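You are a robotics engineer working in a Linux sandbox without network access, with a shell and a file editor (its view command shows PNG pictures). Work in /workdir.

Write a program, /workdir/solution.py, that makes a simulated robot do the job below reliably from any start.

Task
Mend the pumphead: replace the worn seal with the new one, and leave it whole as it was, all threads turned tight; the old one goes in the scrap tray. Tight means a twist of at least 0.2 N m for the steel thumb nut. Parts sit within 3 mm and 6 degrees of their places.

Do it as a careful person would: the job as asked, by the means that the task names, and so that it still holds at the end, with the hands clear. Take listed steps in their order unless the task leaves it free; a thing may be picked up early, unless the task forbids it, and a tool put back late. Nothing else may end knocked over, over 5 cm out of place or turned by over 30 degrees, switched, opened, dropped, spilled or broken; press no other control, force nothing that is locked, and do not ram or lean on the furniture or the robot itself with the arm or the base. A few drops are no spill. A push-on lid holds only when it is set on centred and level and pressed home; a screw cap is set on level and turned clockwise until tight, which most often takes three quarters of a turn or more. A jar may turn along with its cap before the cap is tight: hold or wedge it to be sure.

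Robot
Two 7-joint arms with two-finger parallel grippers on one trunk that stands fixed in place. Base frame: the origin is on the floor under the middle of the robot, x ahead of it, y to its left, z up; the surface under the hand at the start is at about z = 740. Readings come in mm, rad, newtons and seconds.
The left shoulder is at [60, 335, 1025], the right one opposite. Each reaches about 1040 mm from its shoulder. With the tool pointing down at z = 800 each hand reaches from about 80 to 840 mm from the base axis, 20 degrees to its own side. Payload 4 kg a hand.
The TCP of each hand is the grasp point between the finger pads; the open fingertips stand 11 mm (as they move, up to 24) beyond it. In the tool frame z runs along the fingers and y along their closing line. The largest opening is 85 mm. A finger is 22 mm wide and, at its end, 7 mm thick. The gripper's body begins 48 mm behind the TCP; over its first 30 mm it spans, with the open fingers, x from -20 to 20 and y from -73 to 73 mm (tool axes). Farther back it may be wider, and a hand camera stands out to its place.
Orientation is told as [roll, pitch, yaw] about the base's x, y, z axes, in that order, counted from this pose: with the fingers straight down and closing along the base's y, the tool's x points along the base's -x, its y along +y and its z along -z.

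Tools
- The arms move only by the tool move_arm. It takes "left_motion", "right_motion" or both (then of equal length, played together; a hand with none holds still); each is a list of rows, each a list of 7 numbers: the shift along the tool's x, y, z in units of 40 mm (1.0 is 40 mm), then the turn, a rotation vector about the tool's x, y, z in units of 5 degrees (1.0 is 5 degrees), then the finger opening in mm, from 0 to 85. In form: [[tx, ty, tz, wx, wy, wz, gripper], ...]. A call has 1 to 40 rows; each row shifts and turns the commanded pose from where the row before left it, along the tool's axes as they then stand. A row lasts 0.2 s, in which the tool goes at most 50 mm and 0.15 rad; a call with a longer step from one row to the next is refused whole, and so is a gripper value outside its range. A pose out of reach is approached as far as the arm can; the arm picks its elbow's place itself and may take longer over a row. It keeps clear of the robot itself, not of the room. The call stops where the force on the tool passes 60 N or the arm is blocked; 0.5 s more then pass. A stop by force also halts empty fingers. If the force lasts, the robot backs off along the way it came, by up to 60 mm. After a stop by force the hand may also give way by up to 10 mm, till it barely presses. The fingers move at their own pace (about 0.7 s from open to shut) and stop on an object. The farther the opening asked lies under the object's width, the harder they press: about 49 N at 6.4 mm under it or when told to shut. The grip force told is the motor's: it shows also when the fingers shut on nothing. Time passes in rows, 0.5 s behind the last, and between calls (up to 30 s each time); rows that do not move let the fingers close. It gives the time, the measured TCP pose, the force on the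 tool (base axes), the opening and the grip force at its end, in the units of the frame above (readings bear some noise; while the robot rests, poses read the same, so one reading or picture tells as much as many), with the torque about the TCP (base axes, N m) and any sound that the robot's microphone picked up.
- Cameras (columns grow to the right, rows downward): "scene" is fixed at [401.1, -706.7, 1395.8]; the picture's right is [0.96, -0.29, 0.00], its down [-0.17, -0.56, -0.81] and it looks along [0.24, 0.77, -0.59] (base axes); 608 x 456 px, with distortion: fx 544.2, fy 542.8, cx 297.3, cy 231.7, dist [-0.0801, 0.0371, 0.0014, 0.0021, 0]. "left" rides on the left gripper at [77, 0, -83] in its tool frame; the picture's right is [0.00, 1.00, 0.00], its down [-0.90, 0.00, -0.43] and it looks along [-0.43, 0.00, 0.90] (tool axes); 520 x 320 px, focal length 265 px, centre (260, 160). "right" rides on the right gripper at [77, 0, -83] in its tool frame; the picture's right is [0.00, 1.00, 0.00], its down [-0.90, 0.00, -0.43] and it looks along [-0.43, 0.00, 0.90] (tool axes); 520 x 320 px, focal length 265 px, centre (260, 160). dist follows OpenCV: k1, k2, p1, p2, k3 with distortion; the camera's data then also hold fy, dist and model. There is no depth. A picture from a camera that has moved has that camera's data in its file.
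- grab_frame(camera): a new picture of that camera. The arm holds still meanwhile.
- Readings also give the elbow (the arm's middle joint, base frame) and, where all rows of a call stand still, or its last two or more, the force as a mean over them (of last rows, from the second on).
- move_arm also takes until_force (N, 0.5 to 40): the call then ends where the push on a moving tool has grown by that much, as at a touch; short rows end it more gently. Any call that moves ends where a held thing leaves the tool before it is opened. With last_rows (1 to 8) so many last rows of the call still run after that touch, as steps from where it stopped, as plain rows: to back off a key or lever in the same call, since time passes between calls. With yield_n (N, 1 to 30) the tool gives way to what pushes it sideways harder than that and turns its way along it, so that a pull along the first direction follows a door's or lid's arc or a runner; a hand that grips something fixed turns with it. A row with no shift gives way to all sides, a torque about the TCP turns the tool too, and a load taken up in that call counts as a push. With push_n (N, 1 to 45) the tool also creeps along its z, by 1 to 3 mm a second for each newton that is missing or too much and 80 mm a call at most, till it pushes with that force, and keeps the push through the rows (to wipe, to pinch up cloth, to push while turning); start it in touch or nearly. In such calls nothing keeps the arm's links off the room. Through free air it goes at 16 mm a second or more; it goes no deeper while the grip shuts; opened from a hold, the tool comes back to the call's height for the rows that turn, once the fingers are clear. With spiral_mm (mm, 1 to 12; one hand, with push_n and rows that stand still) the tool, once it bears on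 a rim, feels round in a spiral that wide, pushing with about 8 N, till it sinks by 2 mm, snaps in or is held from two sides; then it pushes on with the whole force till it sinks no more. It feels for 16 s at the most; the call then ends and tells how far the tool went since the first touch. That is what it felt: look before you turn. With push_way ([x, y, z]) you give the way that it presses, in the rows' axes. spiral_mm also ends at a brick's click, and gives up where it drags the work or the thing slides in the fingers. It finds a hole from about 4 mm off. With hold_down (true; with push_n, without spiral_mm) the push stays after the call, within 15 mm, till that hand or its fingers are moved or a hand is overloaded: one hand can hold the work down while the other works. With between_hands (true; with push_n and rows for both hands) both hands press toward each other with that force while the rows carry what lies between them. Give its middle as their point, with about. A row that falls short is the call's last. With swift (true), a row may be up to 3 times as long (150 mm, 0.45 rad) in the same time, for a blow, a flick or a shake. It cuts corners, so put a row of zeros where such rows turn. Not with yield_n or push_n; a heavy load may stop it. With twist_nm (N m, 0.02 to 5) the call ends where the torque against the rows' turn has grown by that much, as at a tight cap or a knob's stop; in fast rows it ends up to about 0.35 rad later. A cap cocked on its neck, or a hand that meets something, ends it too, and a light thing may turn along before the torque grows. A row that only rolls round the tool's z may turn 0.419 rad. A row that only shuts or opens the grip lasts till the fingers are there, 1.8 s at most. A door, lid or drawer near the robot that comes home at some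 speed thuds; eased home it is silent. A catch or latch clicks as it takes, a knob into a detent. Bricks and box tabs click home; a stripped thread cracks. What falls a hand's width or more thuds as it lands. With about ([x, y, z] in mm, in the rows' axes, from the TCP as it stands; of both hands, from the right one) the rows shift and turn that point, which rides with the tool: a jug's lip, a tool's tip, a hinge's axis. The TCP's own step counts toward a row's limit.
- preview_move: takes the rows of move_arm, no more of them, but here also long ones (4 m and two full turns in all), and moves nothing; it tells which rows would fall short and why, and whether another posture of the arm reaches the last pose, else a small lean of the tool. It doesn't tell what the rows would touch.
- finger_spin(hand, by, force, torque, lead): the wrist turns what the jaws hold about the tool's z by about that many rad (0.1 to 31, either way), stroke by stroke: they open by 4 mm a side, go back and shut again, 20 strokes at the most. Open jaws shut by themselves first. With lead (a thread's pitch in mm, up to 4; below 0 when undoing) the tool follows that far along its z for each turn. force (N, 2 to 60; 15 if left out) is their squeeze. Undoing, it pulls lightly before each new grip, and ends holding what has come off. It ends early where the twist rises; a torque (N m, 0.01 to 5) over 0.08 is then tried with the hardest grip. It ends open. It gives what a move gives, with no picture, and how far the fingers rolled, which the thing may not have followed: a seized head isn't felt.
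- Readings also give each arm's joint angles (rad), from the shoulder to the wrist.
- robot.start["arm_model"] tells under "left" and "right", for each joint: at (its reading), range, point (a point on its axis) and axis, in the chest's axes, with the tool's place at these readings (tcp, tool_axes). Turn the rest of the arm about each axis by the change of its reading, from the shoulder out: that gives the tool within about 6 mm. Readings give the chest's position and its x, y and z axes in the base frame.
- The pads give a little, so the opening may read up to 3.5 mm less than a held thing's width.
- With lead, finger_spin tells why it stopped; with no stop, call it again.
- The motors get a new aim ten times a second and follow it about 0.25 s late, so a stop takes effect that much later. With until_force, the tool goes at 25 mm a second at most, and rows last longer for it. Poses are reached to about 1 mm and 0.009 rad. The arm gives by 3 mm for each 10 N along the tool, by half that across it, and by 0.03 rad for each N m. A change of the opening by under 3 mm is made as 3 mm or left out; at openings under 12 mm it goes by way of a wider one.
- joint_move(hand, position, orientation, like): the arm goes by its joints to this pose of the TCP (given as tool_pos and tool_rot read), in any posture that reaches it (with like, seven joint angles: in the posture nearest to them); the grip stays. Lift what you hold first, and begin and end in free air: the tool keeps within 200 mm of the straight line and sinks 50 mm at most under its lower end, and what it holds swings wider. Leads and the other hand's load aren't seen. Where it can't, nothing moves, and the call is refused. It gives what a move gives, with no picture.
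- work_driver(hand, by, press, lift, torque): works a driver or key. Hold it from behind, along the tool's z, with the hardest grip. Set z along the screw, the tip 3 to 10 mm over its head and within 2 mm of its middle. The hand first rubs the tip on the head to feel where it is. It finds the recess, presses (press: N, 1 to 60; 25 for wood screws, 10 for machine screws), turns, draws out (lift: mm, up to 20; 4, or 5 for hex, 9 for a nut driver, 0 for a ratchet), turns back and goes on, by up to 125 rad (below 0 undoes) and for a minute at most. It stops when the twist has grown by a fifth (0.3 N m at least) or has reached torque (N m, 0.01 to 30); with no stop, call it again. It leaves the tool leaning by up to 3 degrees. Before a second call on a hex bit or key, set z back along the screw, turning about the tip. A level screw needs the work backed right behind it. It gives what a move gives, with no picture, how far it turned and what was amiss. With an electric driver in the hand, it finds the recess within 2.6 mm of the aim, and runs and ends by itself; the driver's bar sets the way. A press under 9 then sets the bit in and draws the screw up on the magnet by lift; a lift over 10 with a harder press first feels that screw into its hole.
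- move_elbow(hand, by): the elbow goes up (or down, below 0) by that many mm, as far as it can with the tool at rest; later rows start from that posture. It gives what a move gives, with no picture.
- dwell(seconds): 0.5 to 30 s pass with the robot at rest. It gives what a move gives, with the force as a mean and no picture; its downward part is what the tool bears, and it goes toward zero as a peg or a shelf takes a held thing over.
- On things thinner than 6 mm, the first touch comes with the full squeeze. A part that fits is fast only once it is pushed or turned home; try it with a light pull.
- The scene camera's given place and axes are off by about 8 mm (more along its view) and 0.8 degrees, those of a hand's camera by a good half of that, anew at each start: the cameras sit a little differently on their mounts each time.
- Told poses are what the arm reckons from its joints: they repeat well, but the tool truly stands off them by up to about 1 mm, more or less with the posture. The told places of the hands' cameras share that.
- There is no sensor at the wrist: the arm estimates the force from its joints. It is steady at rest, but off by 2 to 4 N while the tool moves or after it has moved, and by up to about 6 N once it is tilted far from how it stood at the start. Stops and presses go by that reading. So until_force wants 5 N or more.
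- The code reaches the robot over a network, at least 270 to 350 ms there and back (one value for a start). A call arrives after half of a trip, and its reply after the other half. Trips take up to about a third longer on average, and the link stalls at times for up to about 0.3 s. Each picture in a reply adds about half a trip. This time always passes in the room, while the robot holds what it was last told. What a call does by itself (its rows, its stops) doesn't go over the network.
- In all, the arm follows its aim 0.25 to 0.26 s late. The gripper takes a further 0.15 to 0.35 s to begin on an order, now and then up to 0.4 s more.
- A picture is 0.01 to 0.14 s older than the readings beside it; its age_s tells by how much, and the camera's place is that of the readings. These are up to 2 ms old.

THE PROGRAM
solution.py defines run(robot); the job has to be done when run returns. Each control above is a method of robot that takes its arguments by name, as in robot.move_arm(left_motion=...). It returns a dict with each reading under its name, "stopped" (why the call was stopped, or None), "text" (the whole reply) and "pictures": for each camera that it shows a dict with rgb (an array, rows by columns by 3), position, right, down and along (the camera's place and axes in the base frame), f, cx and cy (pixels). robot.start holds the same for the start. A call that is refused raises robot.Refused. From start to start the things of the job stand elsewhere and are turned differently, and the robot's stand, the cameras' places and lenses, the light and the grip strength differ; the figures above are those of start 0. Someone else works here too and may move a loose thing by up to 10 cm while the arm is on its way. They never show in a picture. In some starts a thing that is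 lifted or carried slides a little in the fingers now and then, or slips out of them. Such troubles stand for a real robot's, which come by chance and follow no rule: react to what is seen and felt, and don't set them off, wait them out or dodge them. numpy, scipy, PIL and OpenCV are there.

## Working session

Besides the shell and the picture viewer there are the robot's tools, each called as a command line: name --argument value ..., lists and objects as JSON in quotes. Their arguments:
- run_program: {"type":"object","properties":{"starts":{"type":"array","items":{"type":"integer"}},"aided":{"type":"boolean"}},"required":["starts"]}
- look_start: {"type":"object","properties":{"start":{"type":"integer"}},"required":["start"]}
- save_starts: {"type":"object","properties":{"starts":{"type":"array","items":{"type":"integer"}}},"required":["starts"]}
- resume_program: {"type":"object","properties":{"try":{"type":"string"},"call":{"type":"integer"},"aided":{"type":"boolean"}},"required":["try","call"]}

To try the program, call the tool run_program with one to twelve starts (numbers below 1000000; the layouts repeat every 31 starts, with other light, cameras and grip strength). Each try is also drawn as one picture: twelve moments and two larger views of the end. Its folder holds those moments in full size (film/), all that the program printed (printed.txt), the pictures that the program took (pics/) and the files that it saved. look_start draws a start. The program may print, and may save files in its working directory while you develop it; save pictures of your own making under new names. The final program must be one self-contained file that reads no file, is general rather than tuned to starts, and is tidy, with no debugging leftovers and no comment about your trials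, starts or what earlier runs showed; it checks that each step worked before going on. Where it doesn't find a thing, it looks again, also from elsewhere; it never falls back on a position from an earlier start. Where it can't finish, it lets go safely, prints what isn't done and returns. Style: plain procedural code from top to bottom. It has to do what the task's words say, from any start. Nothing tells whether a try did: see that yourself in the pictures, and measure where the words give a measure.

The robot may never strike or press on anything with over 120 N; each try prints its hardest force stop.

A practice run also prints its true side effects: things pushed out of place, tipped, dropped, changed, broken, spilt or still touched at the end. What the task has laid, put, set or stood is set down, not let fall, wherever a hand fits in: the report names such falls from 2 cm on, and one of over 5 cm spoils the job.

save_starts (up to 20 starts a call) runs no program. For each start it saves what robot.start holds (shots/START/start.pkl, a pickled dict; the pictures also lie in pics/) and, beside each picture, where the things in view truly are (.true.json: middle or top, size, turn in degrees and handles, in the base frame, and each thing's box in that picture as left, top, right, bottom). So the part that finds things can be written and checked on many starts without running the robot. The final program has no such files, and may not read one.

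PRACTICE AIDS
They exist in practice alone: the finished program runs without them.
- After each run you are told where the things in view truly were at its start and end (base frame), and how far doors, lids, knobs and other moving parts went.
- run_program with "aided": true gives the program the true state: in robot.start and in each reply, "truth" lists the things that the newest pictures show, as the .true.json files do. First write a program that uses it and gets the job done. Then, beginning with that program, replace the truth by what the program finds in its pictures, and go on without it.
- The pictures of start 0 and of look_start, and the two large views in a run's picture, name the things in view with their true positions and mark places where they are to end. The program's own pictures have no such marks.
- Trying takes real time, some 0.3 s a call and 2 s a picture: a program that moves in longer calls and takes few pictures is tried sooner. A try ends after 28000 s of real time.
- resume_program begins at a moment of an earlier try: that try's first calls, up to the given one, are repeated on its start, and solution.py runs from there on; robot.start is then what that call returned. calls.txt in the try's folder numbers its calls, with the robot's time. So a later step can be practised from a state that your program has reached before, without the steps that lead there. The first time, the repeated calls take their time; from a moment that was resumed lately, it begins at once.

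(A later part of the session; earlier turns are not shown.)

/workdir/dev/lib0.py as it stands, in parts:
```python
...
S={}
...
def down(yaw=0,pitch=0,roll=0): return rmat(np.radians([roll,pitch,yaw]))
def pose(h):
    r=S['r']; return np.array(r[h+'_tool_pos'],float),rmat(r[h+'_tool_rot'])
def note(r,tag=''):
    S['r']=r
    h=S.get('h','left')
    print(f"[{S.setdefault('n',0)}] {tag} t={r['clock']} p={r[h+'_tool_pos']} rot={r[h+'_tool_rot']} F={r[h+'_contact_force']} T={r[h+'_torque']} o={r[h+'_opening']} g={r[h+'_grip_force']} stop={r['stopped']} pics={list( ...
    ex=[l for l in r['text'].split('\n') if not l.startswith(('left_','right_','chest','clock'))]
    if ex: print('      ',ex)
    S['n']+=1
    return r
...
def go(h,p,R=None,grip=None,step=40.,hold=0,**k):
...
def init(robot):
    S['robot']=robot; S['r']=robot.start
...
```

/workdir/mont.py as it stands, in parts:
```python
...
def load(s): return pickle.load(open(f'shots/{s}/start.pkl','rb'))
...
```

View /tmp/a.png

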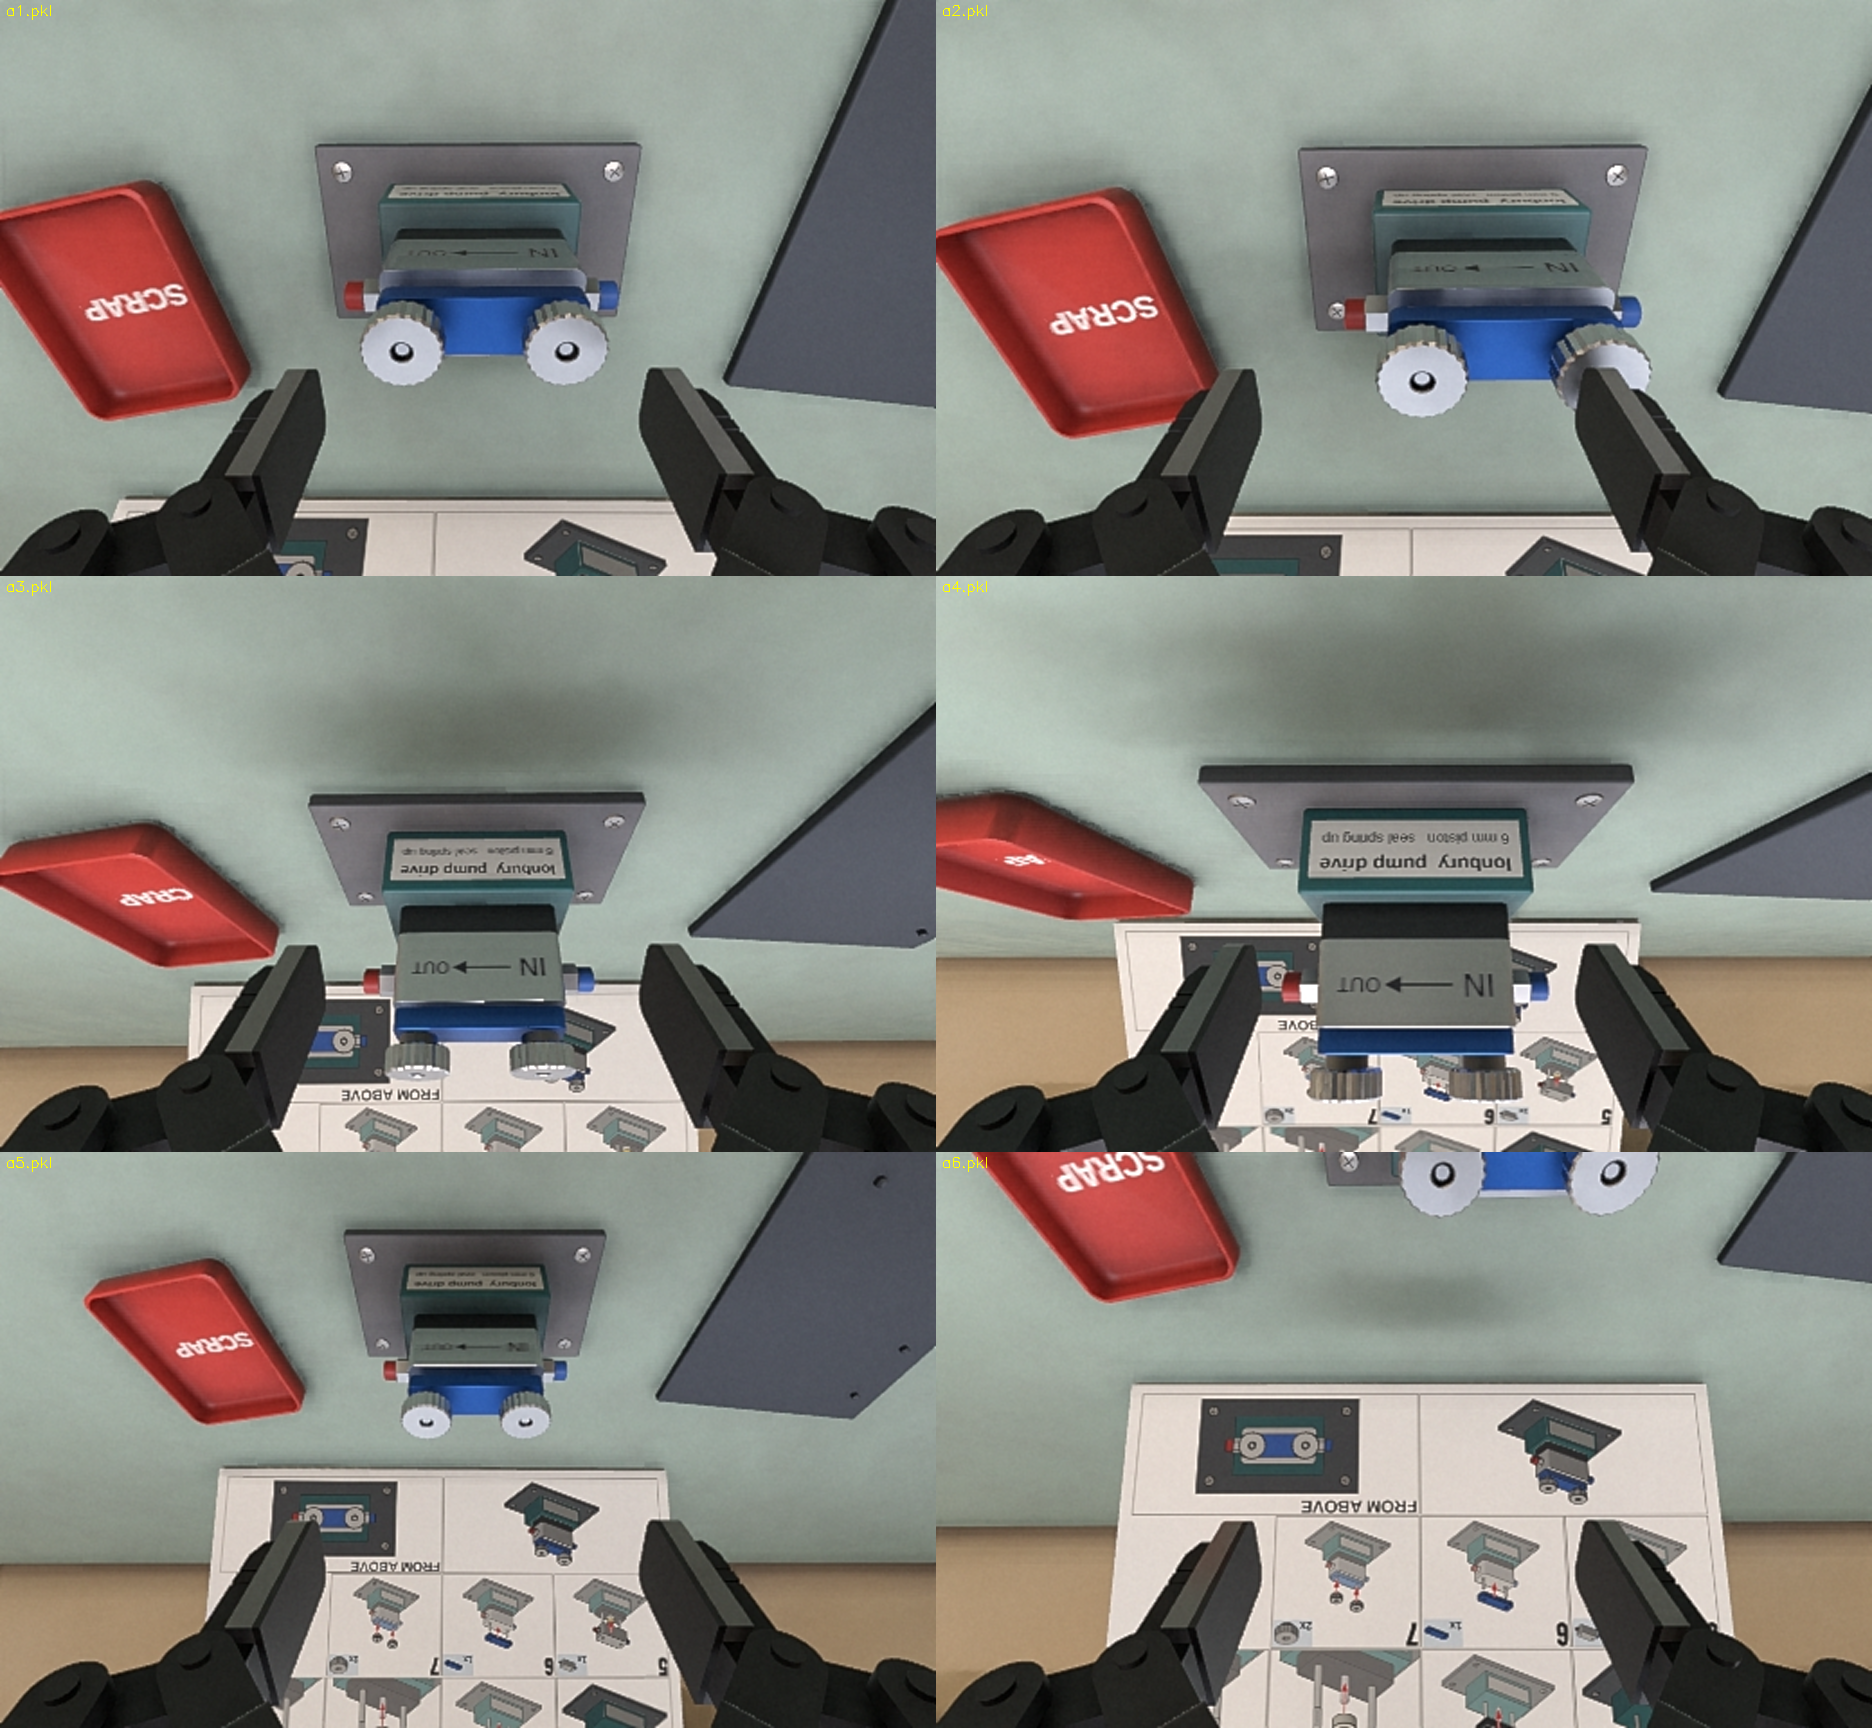

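View /tmp/b.png

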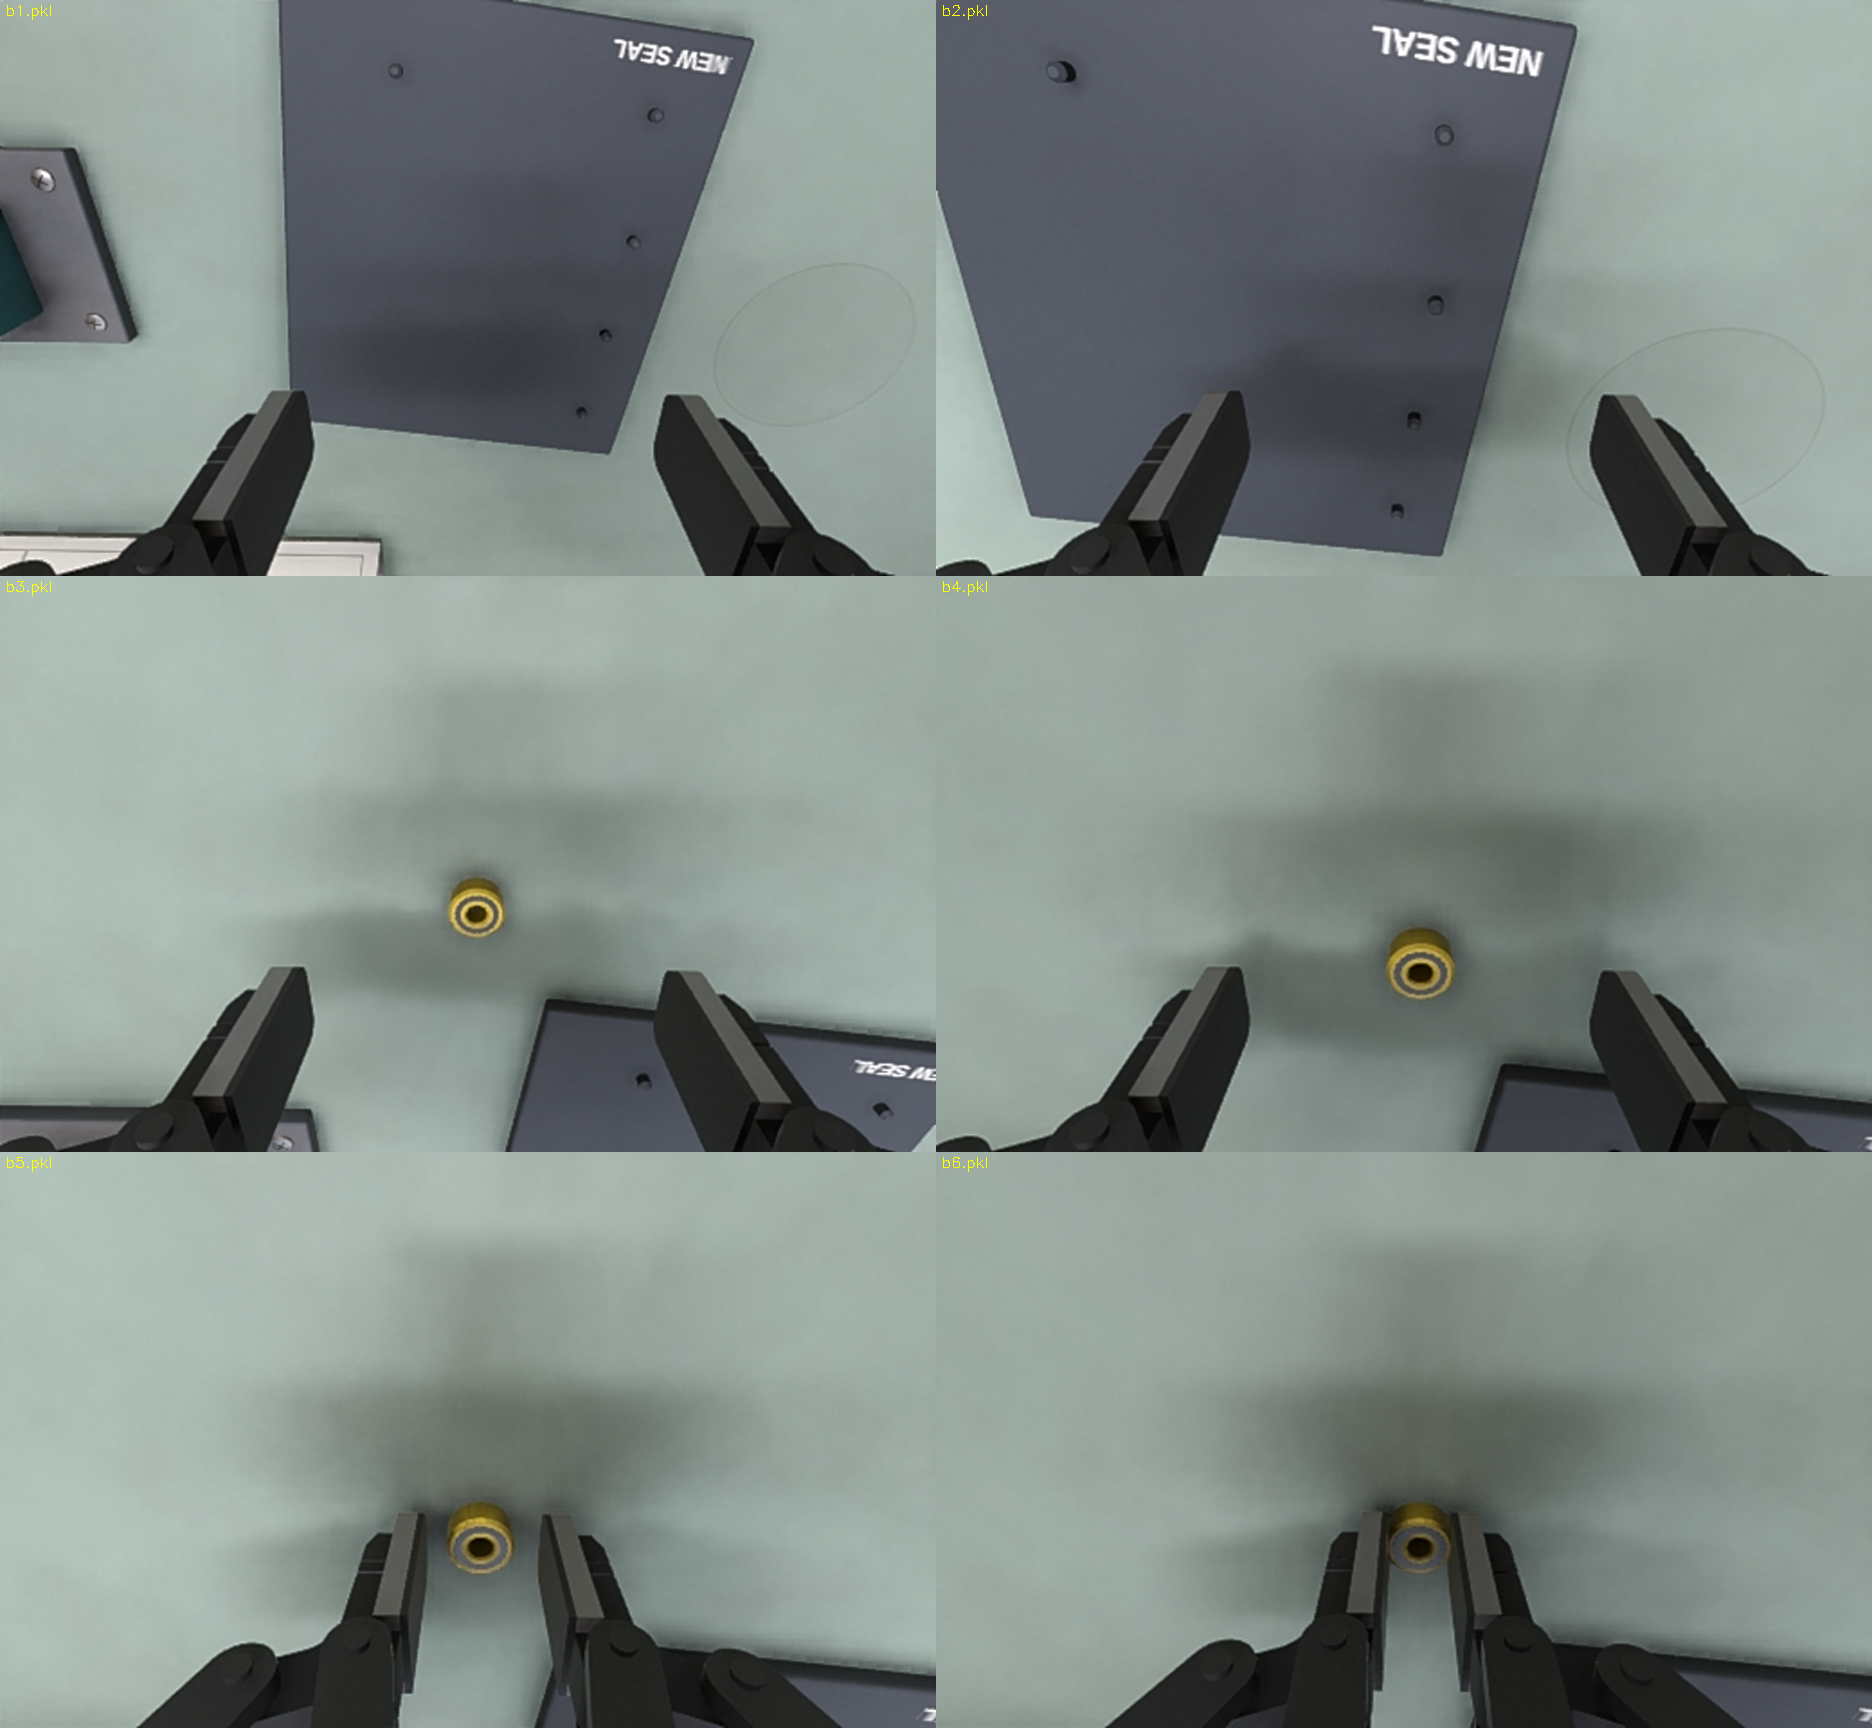

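```bash
cd /workdir; sed -i "s/ex=\[l for l in r\['text'\].split('\\\\n') if not l.startswith(('left_','right_','chest','clock'))\]/ex=[l for l in r['text'].split('\\\\n') if not l.startswith(('left_','right_','chest','clock','left joints','right joints'))]/; s/ pics={list(r.get('pictures',{}))}//" dev/lib0.py; grep -n "ex=" dev/lib0.py
cat >> dev/lib0.py <<'E'
def rel(h,d=(0,0,0),w=(0,0,0),n=1,grip=None,hold=0,**k):
    S['h']=h
    p0,Ra=pose(h)
    if grip is None: grip=S.get('g'+h,85)
    S['g'+h]=grip
    row=[*(Ra.T@np.array(d,float)/40/n),*(Ra.T@np.array(w,float)/5/n),grip]
    rows=[[float(x) for x in row]]*n+[[0,0,0,0,0,0,grip]]*hold
    return note(S['robot'].move_arm(**{h+'_motion':rows},**k),f'rel {d} {w} {k}')
def tr(r,*names):
    for o in r.get('truth',[]):
        if not names or any(n in o['name'] for n in names): print('        T',o['name'],o.get('centre'),o.get('size'),o.get('yaw'),o.get('tilt'),o.get('foot_top_z'))
def look(h,name=None,*names):
    r=S['robot'].grab_frame(camera=h)
    if name: pickle.dump({'pic':r['pictures'][h],'r':{k:v for k,v in S['r'].items() if k!='pictures'},'truth':r.get('truth')},open(name+'.pkl','wb'))
    tr(r,*names)
    return r
E
cat > dev/e2.py <<'E'
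def run(robot):
    init(robot)
    h='right'
    go(h,[688,-75,900],down(0),grip=38)
    for i in range(2): rel(h)
    for i in range(6): rel(h,(0,0.3,0))
    for i in range(6): rel(h,(0,-0.3,0))
    for i in range(4): rel(h,(0.3,0,0))
    for i in range(4): rel(h,(-0.3,0,0))
    rel(h,hold=10)
    go(h,[688,-75,863],down(0),grip=38,step=15)
    go(h,[688,-75,863],down(0))
    look(h,'a1','nut')
    r=note(robot.finger_spin(hand=h,by=-6,lead=-1.0,force=30),'spin')
    print(r.keys())
    look(h,'a2','nut')
    for i in range(4):
        r=note(robot.finger_spin(hand=h,by=-25,lead=-1.0),'spin')
        look(h,f'a{3+i}','nut')
        if r['right_grip_force']>3: break
    rel(h,(0,0,20),n=4,grip=22)
    look(h,'a9','nut')
E
cat dev/lib0.py dev/e2.py > solution.py
```

```text
13:    ex=[l for l in r['text'].split('\n') if not l.startswith(('left_','right_','chest','clock','left joints','right joints'))]
```

run_program --starts '[0]' --aided true

```text
start 0: the program ran to its end; ended at 363 s after 39 calls; force stops 0; side effects: none; picture: runs/004_start0/film.png
truly, at the start (base frame, mm): wash housing middle [688.0, -50.0, 789.0], turned -90.0 degrees; seal middle [540.0, 94.0, 744.0], turned -150.0 degrees; steel head block middle [688.0, -50.0, 811.0], turned -90.0 degrees; clamp bar middle [688.0, -50.0, 830.0], turned -90.0 degrees; steel thumb nut middle [688.0, -25.0, 842.0], turned -90.0 degrees; steel thumb nut middle [688.0, -75.0, 842.0], turned -90.0 degrees; scrap top [725.0, -233.0, 744.0], turned -79.0 degrees; dark parts board middle [690.0, 191.0, 746.0], turned -97.0 degrees
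truly, at the end (base frame, mm): wash housing middle [688.0, -50.0, 789.0], turned -90.0 degrees; seal middle [540.0, 94.0, 744.0], turned -150.0 degrees; steel head block middle [688.0, -50.0, 811.0], turned -90.0 degrees; clamp bar middle [688.0, -50.0, 830.0], turned -90.0 degrees; steel thumb nut middle [688.0, -25.0, 842.0], turned -90.0 degrees; steel thumb nut middle [688.0, -75.0, 848.0], turned 101.0 degrees; scrap top [725.0, -233.0, 744.0], turned -79.0 degrees; scrap tray middle [725.0, -233.0, 751.0], turned -79.0 degrees; pump leaflet middle [969.0, -77.0, 873.0], turned -90.0 degrees; dark parts board middle [690.0, 191.0, 746.0], turned -97.0 degrees
01, 0.16, 0.0] o=38.9 g=0.0 stop=None
       ['fingers rolled: -6.004', 'strokes: 3']
dict_keys(['stopped', 'text', 'clock', 'left_tool_pos', 'left_tool_rot', 'left_contact_force', 'left_mean force', 'left_torque', 'left_opening', 'left_grip_force', 'left_joint angles', 'left_elbow', 'right_tool_pos', 'right_tool_rot', 'right_contact_force', 'right_mean force', 'right_torque', 'right_opening', 'right_grip_force', 'right_joint angles', 'right_elbow', 'chest position', 'chest axes', 'fingers rolled', 'strokes', 'truth', 'pictures'])
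        T steel thumb nut [688.0, -25.0, 842.0] [26.0, 26.0, 15.0] -90.0 0 [835.0, 850.0]
        T steel thumb nut [688.0, -75.0, 843.0] [26.0, 26.0, 15.0] -106.0 0 [836.0, 851.0]
[27] spin t=141.5 p=[687.6, -74.4, 868.0] rot=[0.004, -0.011, 0.234] F=[0.7, 0.3, -0.1] T=[0.02, 0.16, -0.13] o=38.9 g=0.0 stop=None
       ['fingers rolled: -13.09', 'strokes: 5']
        T steel thumb nut [688.0, -25.0, 842.0] [26.0, 26.0, 15.0] -90.0 0 [835.0, 850.0]
        T steel thumb nut [688.0, -75.0, 845.0] [26.0, 26.0, 15.0] -77.0 0 [838.0, 853.0]
[28] spin t=212.4 p=[687.7, -74.8, 870.4] rot=[0.014, -0.01, 0.236] F=[-0.1, 0.3, -0.3] T=[-0.02, 0.12, -0.07] o=38.9 g=0.1 stop=None
       ['fingers rolled: -12.566', 'strokes: 5']
        T steel thumb nut [688.0, -25.0, 842.0] [26.0, 26.0, 15.0] -90.0 0 [835.0, 850.0]
        T steel thumb nut [688.0, -75.0, 847.0] [26.0, 26.0, 15.0] -79.0 0 [840.0, 855.0]
[29] spin t=289.9 p=[687.4, -73.9, 872.2] rot=[0.003, 0.021, -1.738] F=[-0.2, -0.7, 0.5] T=[0.16, 0.0, -0.04] o=38.4 g=0.1 stop=None
       ['fingers rolled: -10.612', 'strokes: 6']
        T steel thumb nut [688.0, -25.0, 842.0] [26.0, 26.0, 15.0] -90.0 0 [835.0, 850.0]
        T steel thumb nut [688.0, -75.0, 848.0] [26.0, 26.0, 15.0] 101.0 0 [841.0, 856.0]
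[30] spin t=360.2 p=[687.4, -74.9, 875.1] rot=[0.014, -0.014, 0.288] F=[0.1, 0.4, 1.1] T=[0.05, 0.02, 0.03] o=38.4 g=0.2 stop=None
       ['fingers rolled: -11.362', 'strokes: 6']
        T steel thumb nut [688.0, -25.0, 842.0] [26.0, 26.0, 15.0] -90.0 0 [835.0, 850.0]
        T steel thumb nut [688.0, -75.0, 848.0] [26.0, 26.0, 15.0] 101.0 0 [841.0, 856.0]
[31] rel (0, 0, 20) (0, 0, 0) {} t=362.3 p=[688.0, -74.1, 895.0] rot=[0.014, -0.014, 0.288] F=[0.6, -0.8, 0.1] T=[0.24, 0.11, -0.03] o=22.5 g=0.0 stop=None
        T steel thumb nut [688.0, -25.0, 842.0] [26.0, 26.0, 15.0] -90.0 0 [835.0, 850.0]
        T steel thumb nut [688.0, -75.0, 848.0] [26.0, 26.0, 15.0] 101.0 0 [841.0, 856.0]
```

```bash
cd /workdir; d=$(ls -d runs/* | tail -1); echo $d; cat $d/printed.txt | cut -c1-400; cat $d/calls.txt | tail -12 | cut -c1-200
```

```text
runs/004_start0
[0] go [688 -75 900] {} t=3.1 p=[688.2, -76.5, 899.9] rot=[0.0, -0.002, 0.0] F=[1.5, 1.1, 0.2] T=[-0.12, 0.38, -0.13] o=38.0 g=0.0 stop=None
[1] rel (0, 0, 0) (0, 0, 0) {} t=4.1 p=[688.1, -76.3, 900.1] rot=[0.0, -0.002, 0.002] F=[1.6, 1.2, 0.0] T=[-0.11, 0.4, -0.13] o=38.0 g=0.0 stop=None
[2] rel (0, 0, 0) (0, 0, 0) {} t=5.1 p=[688.1, -76.3, 899.9] rot=[0.0, -0.002, 0.002] F=[1.5, 1.1, 0.1] T=[-0.11, 0.38, -0.13] o=38.0 g=0.1 stop=None
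[3] rel (0, 0.3, 0) (0, 0, 0) {} t=6.1 p=[688.5, -75.3, 900.0] rot=[0.0, -0.002, 0.002] F=[1.1, 0.2, -0.4] T=[0.05, 0.27, -0.13] o=38.0 g=0.2 stop=None
[4] rel (0, 0.3, 0) (0, 0, 0) {} t=7.1 p=[688.5, -75.4, 900.2] rot=[0.0, -0.002, 0.002] F=[1.1, 0.3, -0.4] T=[0.05, 0.26, -0.13] o=38.0 g=0.1 stop=None
[5] rel (0, 0.3, 0) (0, 0, 0) {} t=8.2 p=[688.5, -75.4, 900.2] rot=[0.0, -0.002, 0.002] F=[1.1, 0.3, -0.4] T=[0.06, 0.26, -0.13] o=38.0 g=0.0 stop=None
[6] rel (0, 0.3, 0) (0, 0, 0) {} t=9.2 p=[688.5, -75.4, 900.1] rot=[0.0, -0.002, 0.002] F=[1.0, 0.3, -0.4] T=[0.05, 0.25, -0.13] o=38.0 g=0.0 stop=None
[7] rel (0, 0.3, 0) (0, 0, 0) {} t=10.2 p=[688.8, -74.7, 900.0] rot=[0.0, -0.002, 0.002] F=[1.3, -0.2, -0.3] T=[0.1, 0.24, -0.09] o=38.0 g=0.0 stop=None
[8] rel (0, 0.3, 0) (0, 0, 0) {} t=11.3 p=[688.7, -74.8, 900.2] rot=[0.0, -0.002, 0.002] F=[1.2, -0.1, -0.3] T=[0.09, 0.22, -0.1] o=38.0 g=0.0 stop=None
[9] rel (0, -0.3, 0) (0, 0, 0) {} t=12.3 p=[688.7, -74.8, 900.1] rot=[0.0, -0.002, 0.002] F=[1.2, -0.2, -0.3] T=[0.1, 0.23, -0.09] o=38.0 g=0.1 stop=None
[10] rel (0, -0.3, 0) (0, 0, 0) {} t=13.3 p=[688.7, -74.8, 900.1] rot=[0.0, -0.002, 0.002] F=[1.2, -0.1, -0.3] T=[0.1, 0.23, -0.09] o=38.0 g=0.0 stop=None
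[11] rel (0, -0.3, 0) (0, 0, 0) {} t=14.3 p=[688.5, -75.7, 900.0] rot=[0.0, -0.002, 0.002] F=[1.3, -0.1, -0.1] T=[0.14, 0.3, -0.09] o=38.0 g=0.1 stop=None
[12] rel (0, -0.3, 0) (0, 0, 0) {} t=15.4 p=[688.5, -75.5, 900.3] rot=[0.0, -0.002, 0.002] F=[1.1, -0.1, -0.2] T=[0.14, 0.29, -0.1] o=38.0 g=0.1 stop=None
[13] rel (0, -0.3, 0) (0, 0, 0) {} t=16.4 p=[688.5, -75.5, 900.2] rot=[0.0, -0.002, 0.002] F=[1.2, -0.1, -0.3] T=[0.13, 0.29, -0.1] o=38.0 g=0.0 stop=None
[14] rel (0, -0.3, 0) (0, 0, 0) {} t=17.4 p=[688.5, -75.5, 900.2] rot=[0.0, -0.002, 0.002] F=[1.2, 0.0, -0.2] T=[0.12, 0.3, -0.11] o=38.0 g=0.1 stop=None
[15] rel (0.3, 0, 0) (0, 0, 0) {} t=18.4 p=[688.5, -75.5, 900.2] rot=[0.0, -0.002, 0.002] F=[1.2, -0.1, -0.2] T=[0.12, 0.3, -0.1] o=38.0 g=0.1 stop=None
[16] rel (0.3, 0, 0) (0, 0, 0) {} t=19.4 p=[688.5, -75.5, 900.2] rot=[0.0, -0.002, 0.002] F=[1.2, 0.0, -0.1] T=[0.13, 0.3, -0.11] o=38.0 g=0.2 stop=None
[17] rel (0.3, 0, 0) (0, 0, 0) {} t=20.5 p=[689.3, -75.4, 899.8] rot=[0.0, -0.002, 0.002] F=[1.2, 0.2, 0.1] T=[0.1, 0.3, -0.07] o=38.0 g=0.0 stop=None
[18] rel (0.3, 0, 0) (0, 0, 0) {} t=21.5 p=[689.3, -75.5, 900.0] rot=[0.0, -0.002, 0.002] F=[1.2, 0.2, 0.1] T=[0.1, 0.31, -0.08] o=38.0 g=0.1 stop=None
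[19] rel (-0.3, 0, 0) (0, 0, 0) {} t=22.5 p=[689.3, -75.5, 899.9] rot=[0.0, -0.002, 0.002] F=[1.2, 0.1, 0.0] T=[0.11, 0.3, -0.07] o=38.0 g=0.0 stop=None
[20] rel (-0.3, 0, 0) (0, 0, 0) {} t=23.5 p=[689.3, -75.5, 899.9] rot=[0.0, -0.002, 0.002] F=[1.2, 0.1, 0.0] T=[0.11, 0.31, -0.06] o=38.0 g=0.0 stop=None
[21] rel (-0.3, 0, 0) (0, 0, 0) {} t=24.6 p=[688.3, -75.6, 900.1] rot=[0.0, -0.002, 0.002] F=[1.0, 0.2, 0.3] T=[0.18, 0.28, -0.07] o=38.0 g=0.1 stop=None
[22] rel (-0.3, 0, 0) (0, 0, 0) {} t=25.6 p=[688.4, -75.6, 900.0] rot=[0.0, -0.002, 0.002] F=[1.1, 0.3, 0.3] T=[0.18, 0.29, -0.07] o=38.0 g=0.1 stop=None
[23] rel (0, 0, 0) (0, 0, 0) {} t=28.6 p=[688.4, -75.5, 900.0] rot=[0.0, -0.002, 0.002] F=[1.1, 0.2, 0.3] T=[0.18, 0.27, -0.08] o=38.0 g=0.0 stop=None
[24] go [688 -75 863] {} t=30.0 p=[687.8, -75.6, 863.2] rot=[-0.002, 0.0, 0.0] F=[0.1, 0.0, 0.6] T=[0.05, 0.22, -0.18] o=38.0 g=0.0 stop=None
[25] go [688 -75 863] {} t=31.0 p=[688.2, -74.5, 863.7] rot=[0.0, -0.003, 0.002] F=[-0.2, -0.4, -0.1] T=[0.1, 0.12, -0.22] o=38.0 g=0.0 stop=None
        T steel thumb nut [688.0, -25.0, 842.0] [26.0, 26.0, 15.0] -90.0 0 [835.0, 850.0]
        T steel thumb nut [688.0, -75.0, 842.0] [26.0, 26.0, 15.0] -90.0 0 [835.0, 850.0]
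[26] spin t=70.0 p=[687.3, -74.2, 864.9] rot=[-0.005, -0.002, -0.283] F=[1.0, 0.6, -0.2] T=[0.01, 0.16, 0.0] o=38.9 g=0.0 stop=None
       ['fingers rolled: -6.004', 'strokes: 3']
dict_keys(['stopped', 'text', 'clock', 'left_tool_pos', 'left_tool_rot', 'left_contact_force', 'left_mean force', 'left_torque', 'left_opening', 'left_grip_force', 'left_joint angles', 'left_elbow', 'right_tool_pos', 'right_tool_rot', 'right_contact_force', 'right_mean force', 'right_torque', 'right_opening', 'right_grip_force', 'right_joint angles', 'right_elbow', 'chest position', 'chest axes', 
        T steel thumb nut [688.0, -25.0, 842.0] [26.0, 26.0, 15.0] -90.0 0 [835.0, 850.0]
        T steel thumb nut [688.0, -75.0, 843.0] [26.0, 26.0, 15.0] -106.0 0 [836.0, 851.0]
[27] spin t=141.5 p=[687.6, -74.4, 868.0] rot=[0.004, -0.011, 0.234] F=[0.7, 0.3, -0.1] T=[0.02, 0.16, -0.13] o=38.9 g=0.0 stop=None
       ['fingers rolled: -13.09', 'strokes: 5']
        T steel thumb nut [688.0, -25.0, 842.0] [26.0, 26.0, 15.0] -90.0 0 [835.0, 850.0]
        T steel thumb nut [688.0, -75.0, 845.0] [26.0, 26.0, 15.0] -77.0 0 [838.0, 853.0]
[28] spin t=212.4 p=[687.7, -74.8, 870.4] rot=[0.014, -0.01, 0.236] F=[-0.1, 0.3, -0.3] T=[-0.02, 0.12, -0.07] o=38.9 g=0.1 stop=None
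       ['fingers rolled: -12.566', 'strokes: 5']
        T steel thumb nut [688.0, -25.0, 842.0] [26.0, 26.0, 15.0] -90.0 0 [835.0, 850.0]
        T steel thumb nut [688.0, -75.0, 847.0] [26.0, 26.0, 15.0] -79.0 0 [840.0, 855.0]
[29] spin t=289.9 p=[687.4, -73.9, 872.2] rot=[0.003, 0.021, -1.738] F=[-0.2, -0.7, 0.5] T=[0.16, 0.0, -0.04] o=38.4 g=0.1 stop=None
       ['fingers rolled: -10.612', 'strokes: 6']
        T steel thumb nut [688.0, -25.0, 842.0] [26.0, 26.0, 15.0] -90.0 0 [835.0, 850.0]
        T steel thumb nut [688.0, -75.0, 848.0] [26.0, 26.0, 15.0] 101.0 0 [841.0, 856.0]
[30] spin t=360.2 p=[687.4, -74.9, 875.1] rot=[0.014, -0.014, 0.288] F=[0.1, 0.4, 1.1] T=[0.05, 0.02, 0.03] o=38.4 g=0.2 stop=None
       ['fingers rolled: -11.362', 'strokes: 6']
        T steel thumb nut [688.0, -25.0, 842.0] [26.0, 26.0, 15.0] -90.0 0 [835.0, 850.0]
        T steel thumb nut [688.0, -75.0, 848.0] [26.0, 26.0, 15.0] 101.0 0 [841.0, 856.0]
[31] rel (0, 0, 20) (0, 0, 0) {} t=362.3 p=[688.0, -74.1, 895.0] rot=[0.014, -0.014, 0.288] F=[0.6, -0.8, 0.1] T=[0.24, 0.11, -0.03] o=22.5 g=0.0 stop=None
        T steel thumb nut [688.0, -25.0, 842.0] [26.0, 26.0, 15.0] -90.0 0 [835.0, 850.0]
        T steel thumb nut [688.0, -75.0, 848.0] [26.0, 26.0, 15.0] 101.0 0 [841.0, 856.0]
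28 70.0 s finger_spin
29 70.4 s grab_frame
30 141.5 s finger_spin
31 141.8 s grab_frame
32 212.4 s finger_spin
33 212.8 s grab_frame
34 289.9 s finger_spin
35 290.3 s grab_frame
36 360.2 s finger_spin
37 360.5 s grab_frame
38 362.3 s move_arm
39 362.6 s grab_frame
```

```bash
cd /workdir/runs/004_start0; cat > ../../dev/crop.py <<'E'
import sys,pickle,cv2,numpy as np
out=sys.argv[1]; cols=int(sys.argv[2]); sc=float(sys.argv[3]); x0,y0,x1,y1=map(int,sys.argv[4].split(','))
ims=[]
for f in sys.argv[5:]:
    if f.endswith('.pkl'): im=pickle.load(open(f,'rb'))['pic']['rgb'][:,:,::-1].copy()
    else: im=cv2.imread(f)
    im=cv2.resize(im[y0:y1,x0:x1],None,fx=sc,fy=sc,interpolation=cv2.INTER_CUBIC)
    cv2.putText(im,f.split('/')[-1],(5,15),0,.5,(0,255,255),1)
    ims.append(im)
H=max(i.shape[0] for i in ims);W=max(i.shape[1] for i in ims)
ims=[np.pad(i,((0,H-i.shape[0]),(0,W-i.shape[1]),(0,0))) for i in ims]
while len(ims)%cols: ims.append(np.zeros_like(ims[0]))
cv2.imwrite(out,np.vstack([np.hstack(ims[i:i+cols]) for i in range(0,len(ims),cols)]))
E
python3 ../../dev/crop.py /tmp/a.png 4 2.5 180,130,360,290 a[1-9].pkl
```

```text
(no output)
```

View /tmp/a.png

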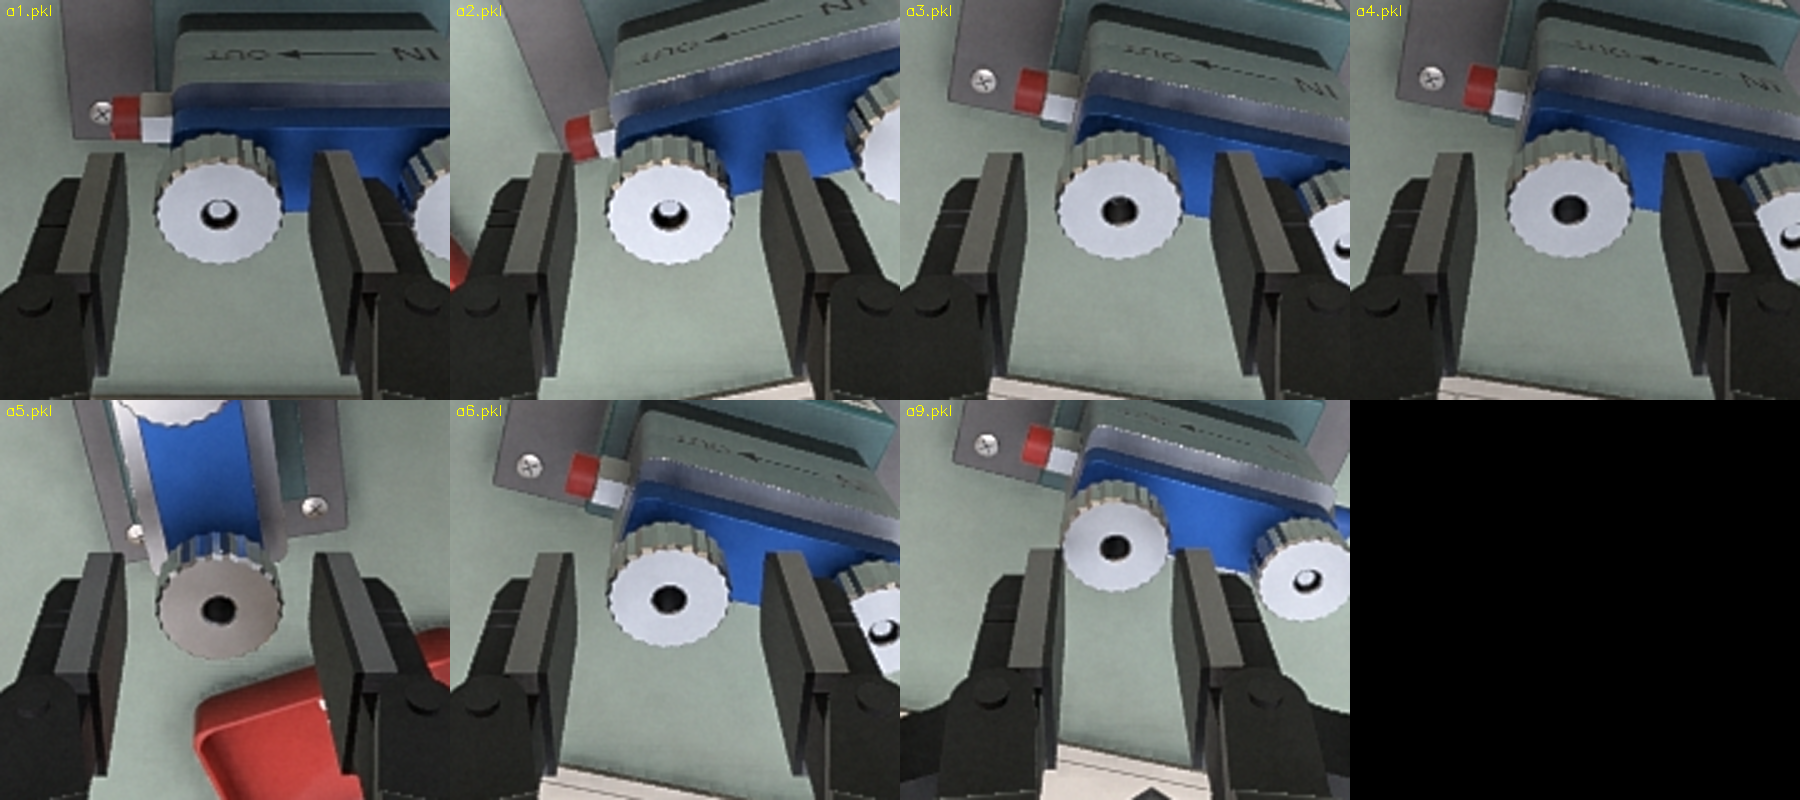

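```bash
cd /workdir; cat >> dev/lib0.py <<'E'
def roll(h,ang,dz=0,grip=None,pre=0,rate=0.41,**k):
    S['h']=h
    if grip is None: grip=S.get('g'+h,85)
    S['g'+h]=grip
    n=int(np.ceil(abs(ang)/rate))
    rows=[[0,0,0,0,0,0,grip]]*pre+[[0,0,-dz/n/40,0,0,float(np.degrees(ang/n)/5),grip]]*n
    r=note(S['robot'].move_arm(**{h+'_motion':rows},**k),f'roll {ang:.2f} {dz} {k}')
    print('        j',r[h+'_joint angles'])
    return r
def yaw_now(h): return np.degrees(S['r'][h+'_tool_rot'][2])
E
cat > dev/e3.py <<'E'
def run(robot):
    init(robot)
    h='right'
    r=go(h,[688,-75,900],down(0),grip=36)
    j=r[h+'_joint angles'][6]
    roll(h,j+2.7)
    z=860.5
    for i in range(18):
        go(h,[688,-75,z],down(yaw_now(h)),step=15)
        r=roll(h,-5.4,0.86,grip=18,pre=1)
        z+=0.86
        r=rel(h,(0,0,3),hold=2)
        look(h,f'a{i:02d}','nut')
        if abs(r[h+'_contact_force'][2])<3.5: break
        rel(h,(0,0,-3))
        roll(h,5.4,grip=36,pre=1)
    rel(h,(0,0,20),n=4)
    look(h,'b','nut')
E
cat dev/lib0.py dev/e3.py > solution.py
```

```text
(no output)
```

run_program --starts '[0]' --aided true

```text
start 0: the program ran to its end; ended at 141 s after 50 calls; force stops 0; side effects: ph nut1 is still touched; picture: runs/005_start0/film.png
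truly, at the start (base frame, mm): wash housing middle [688.0, -50.0, 789.0], turned -90.0 degrees; seal middle [540.0, 94.0, 744.0], turned -150.0 degrees; steel head block middle [688.0, -50.0, 811.0], turned -90.0 degrees; clamp bar middle [688.0, -50.0, 830.0], turned -90.0 degrees; steel thumb nut middle [688.0, -25.0, 842.0], turned -90.0 degrees; steel thumb nut middle [688.0, -75.0, 842.0], turned -90.0 degrees; scrap top [725.0, -233.0, 744.0], turned -79.0 degrees; dark parts board middle [690.0, 191.0, 746.0], turned -97.0 degrees
truly, at the end (base frame, mm): wash housing middle [688.0, -50.0, 789.0], turned -90.0 degrees; seal middle [540.0, 94.0, 744.0], turned -150.0 degrees; steel head block middle [688.0, -50.0, 811.0], turned -90.0 degrees; clamp bar middle [688.0, -50.0, 830.0], turned -90.0 degrees; steel thumb nut middle [688.0, -25.0, 842.0], turned -90.0 degrees; steel thumb nut middle [689.0, -76.0, 873.0], turned -135.0 degrees; scrap top [725.0, -233.0, 744.0], turned -79.0 degrees; scrap tray middle [725.0, -233.0, 751.0], turned -79.0 degrees; pump leaflet middle [969.0, -77.0, 873.0], turned -90.0 degrees; dark parts board middle [690.0, 191.0, 746.0], turned -97.0 degrees
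[688.0, -75.0, 848.0] [26.0, 26.0, 15.0] -34.0 0 [840.0, 855.0]
[30] rel (0, 0, -3) (0, 0, 0) {} t=105.0 p=[687.5, -74.6, 865.5] rot=[0.002, 0.0, 0.199] F=[-1.3, 2.8, -1.5] T=[0.2, 0.19, -0.09] o=24.8 g=47.7 stop=None
[31] roll 5.40 0 {} t=112.3 p=[687.7, -75.8, 865.7] rot=[0.002, -0.003, 1.07] F=[0.5, 0.7, 0.5] T=[-0.05, 0.14, -0.07] o=35.9 g=0.1 stop=None
        j [0.63, 1.14, 0.901, 0.712, -0.798, 1.517, -2.161]
[32] go [688.  -75.  865.7] {} t=113.3 p=[688.2, -74.7, 866.1] rot=[0.0, 0.003, 1.075] F=[0.6, 0.7, 0.1] T=[-0.01, 0.19, -0.07] o=35.9 g=0.1 stop=None
[33] roll -5.40 0.86 {} t=119.7 p=[688.0, -74.3, 867.4] rot=[0.0, -0.002, 0.19] F=[-4.2, -0.8, -1.6] T=[0.05, 0.08, -0.14] o=25.6 g=47.5 stop=None
        j [0.127, 1.269, -1.243, 0.651, 1.131, 1.618, 2.592]
[34] rel (0, 0, 3) (0, 0, 0) {} t=121.1 p=[688.0, -74.3, 867.4] rot=[0.0, -0.002, 0.19] F=[-0.4, 0.3, -8.1] T=[0.09, 0.04, -0.09] o=25.6 g=48.0 stop=None
        T steel thumb nut [688.0, -25.0, 842.0] [26.0, 26.0, 15.0] -90.0 0 [835.0, 850.0]
        T steel thumb nut [688.0, -75.0, 848.0] [26.0, 26.0, 15.0] -85.0 0 [841.0, 856.0]
[35] rel (0, 0, -3) (0, 0, 0) {} t=122.6 p=[688.0, -74.3, 867.4] rot=[0.0, -0.002, 0.19] F=[-1.4, -0.4, -4.0] T=[0.06, 0.08, -0.1] o=25.6 g=47.6 stop=None
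[36] roll 5.40 0 {} t=129.0 p=[688.4, -74.2, 867.3] rot=[-0.002, 0.0, 1.071] F=[1.1, 0.4, 1.1] T=[0.0, 0.16, 0.06] o=36.3 g=0.1 stop=None
        j [0.6, 1.119, 0.778, 0.696, -0.686, 1.494, -2.203]
[37] go [688.  -75.  866.5] {} t=130.0 p=[688.1, -75.6, 867.3] rot=[-0.002, 0.0, 1.075] F=[1.4, 0.9, 1.1] T=[-0.05, 0.21, 0.08] o=36.3 g=0.0 stop=None
[38] roll -5.40 0.86 {} t=136.6 p=[687.6, -75.2, 868.4] rot=[0.005, 0.003, 0.196] F=[-1.6, 3.0, -1.2] T=[0.14, 0.22, -0.12] o=25.6 g=47.8 stop=None
        j [0.127, 1.269, -1.241, 0.642, 1.122, 1.623, 2.606]
[39] rel (0, 0, 3) (0, 0, 0) {} t=138.1 p=[687.7, -74.9, 870.3] rot=[0.005, 0.005, 0.194] F=[-2.2, 1.5, -1.7] T=[0.2, 0.22, -0.15] o=25.6 g=47.7 stop=None
        T steel thumb nut [688.0, -25.0, 842.0] [26.0, 26.0, 15.0] -90.0 0 [835.0, 850.0]
        T steel thumb nut [689.0, -75.0, 852.0] [26.0, 26.0, 15.0] -135.0 0 [845.0, 860.0]
[40] rel (0, 0, 20) (0, 0, 0) {} t=140.2 p=[688.4, -75.4, 891.2] rot=[0.004, 0.002, 0.188] F=[0.0, -1.2, -2.2] T=[0.28, 0.06, -0.27] o=25.6 g=47.7 stop=None
        T steel thumb nut [688.0, -25.0, 842.0] [26.0, 26.0, 15.0] -90.0 0 [835.0, 850.0]
        T steel thumb nut [689.0, -76.0, 873.0] [26.0, 26.0, 15.0] -135.0 0 [866.0, 881.0]
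```

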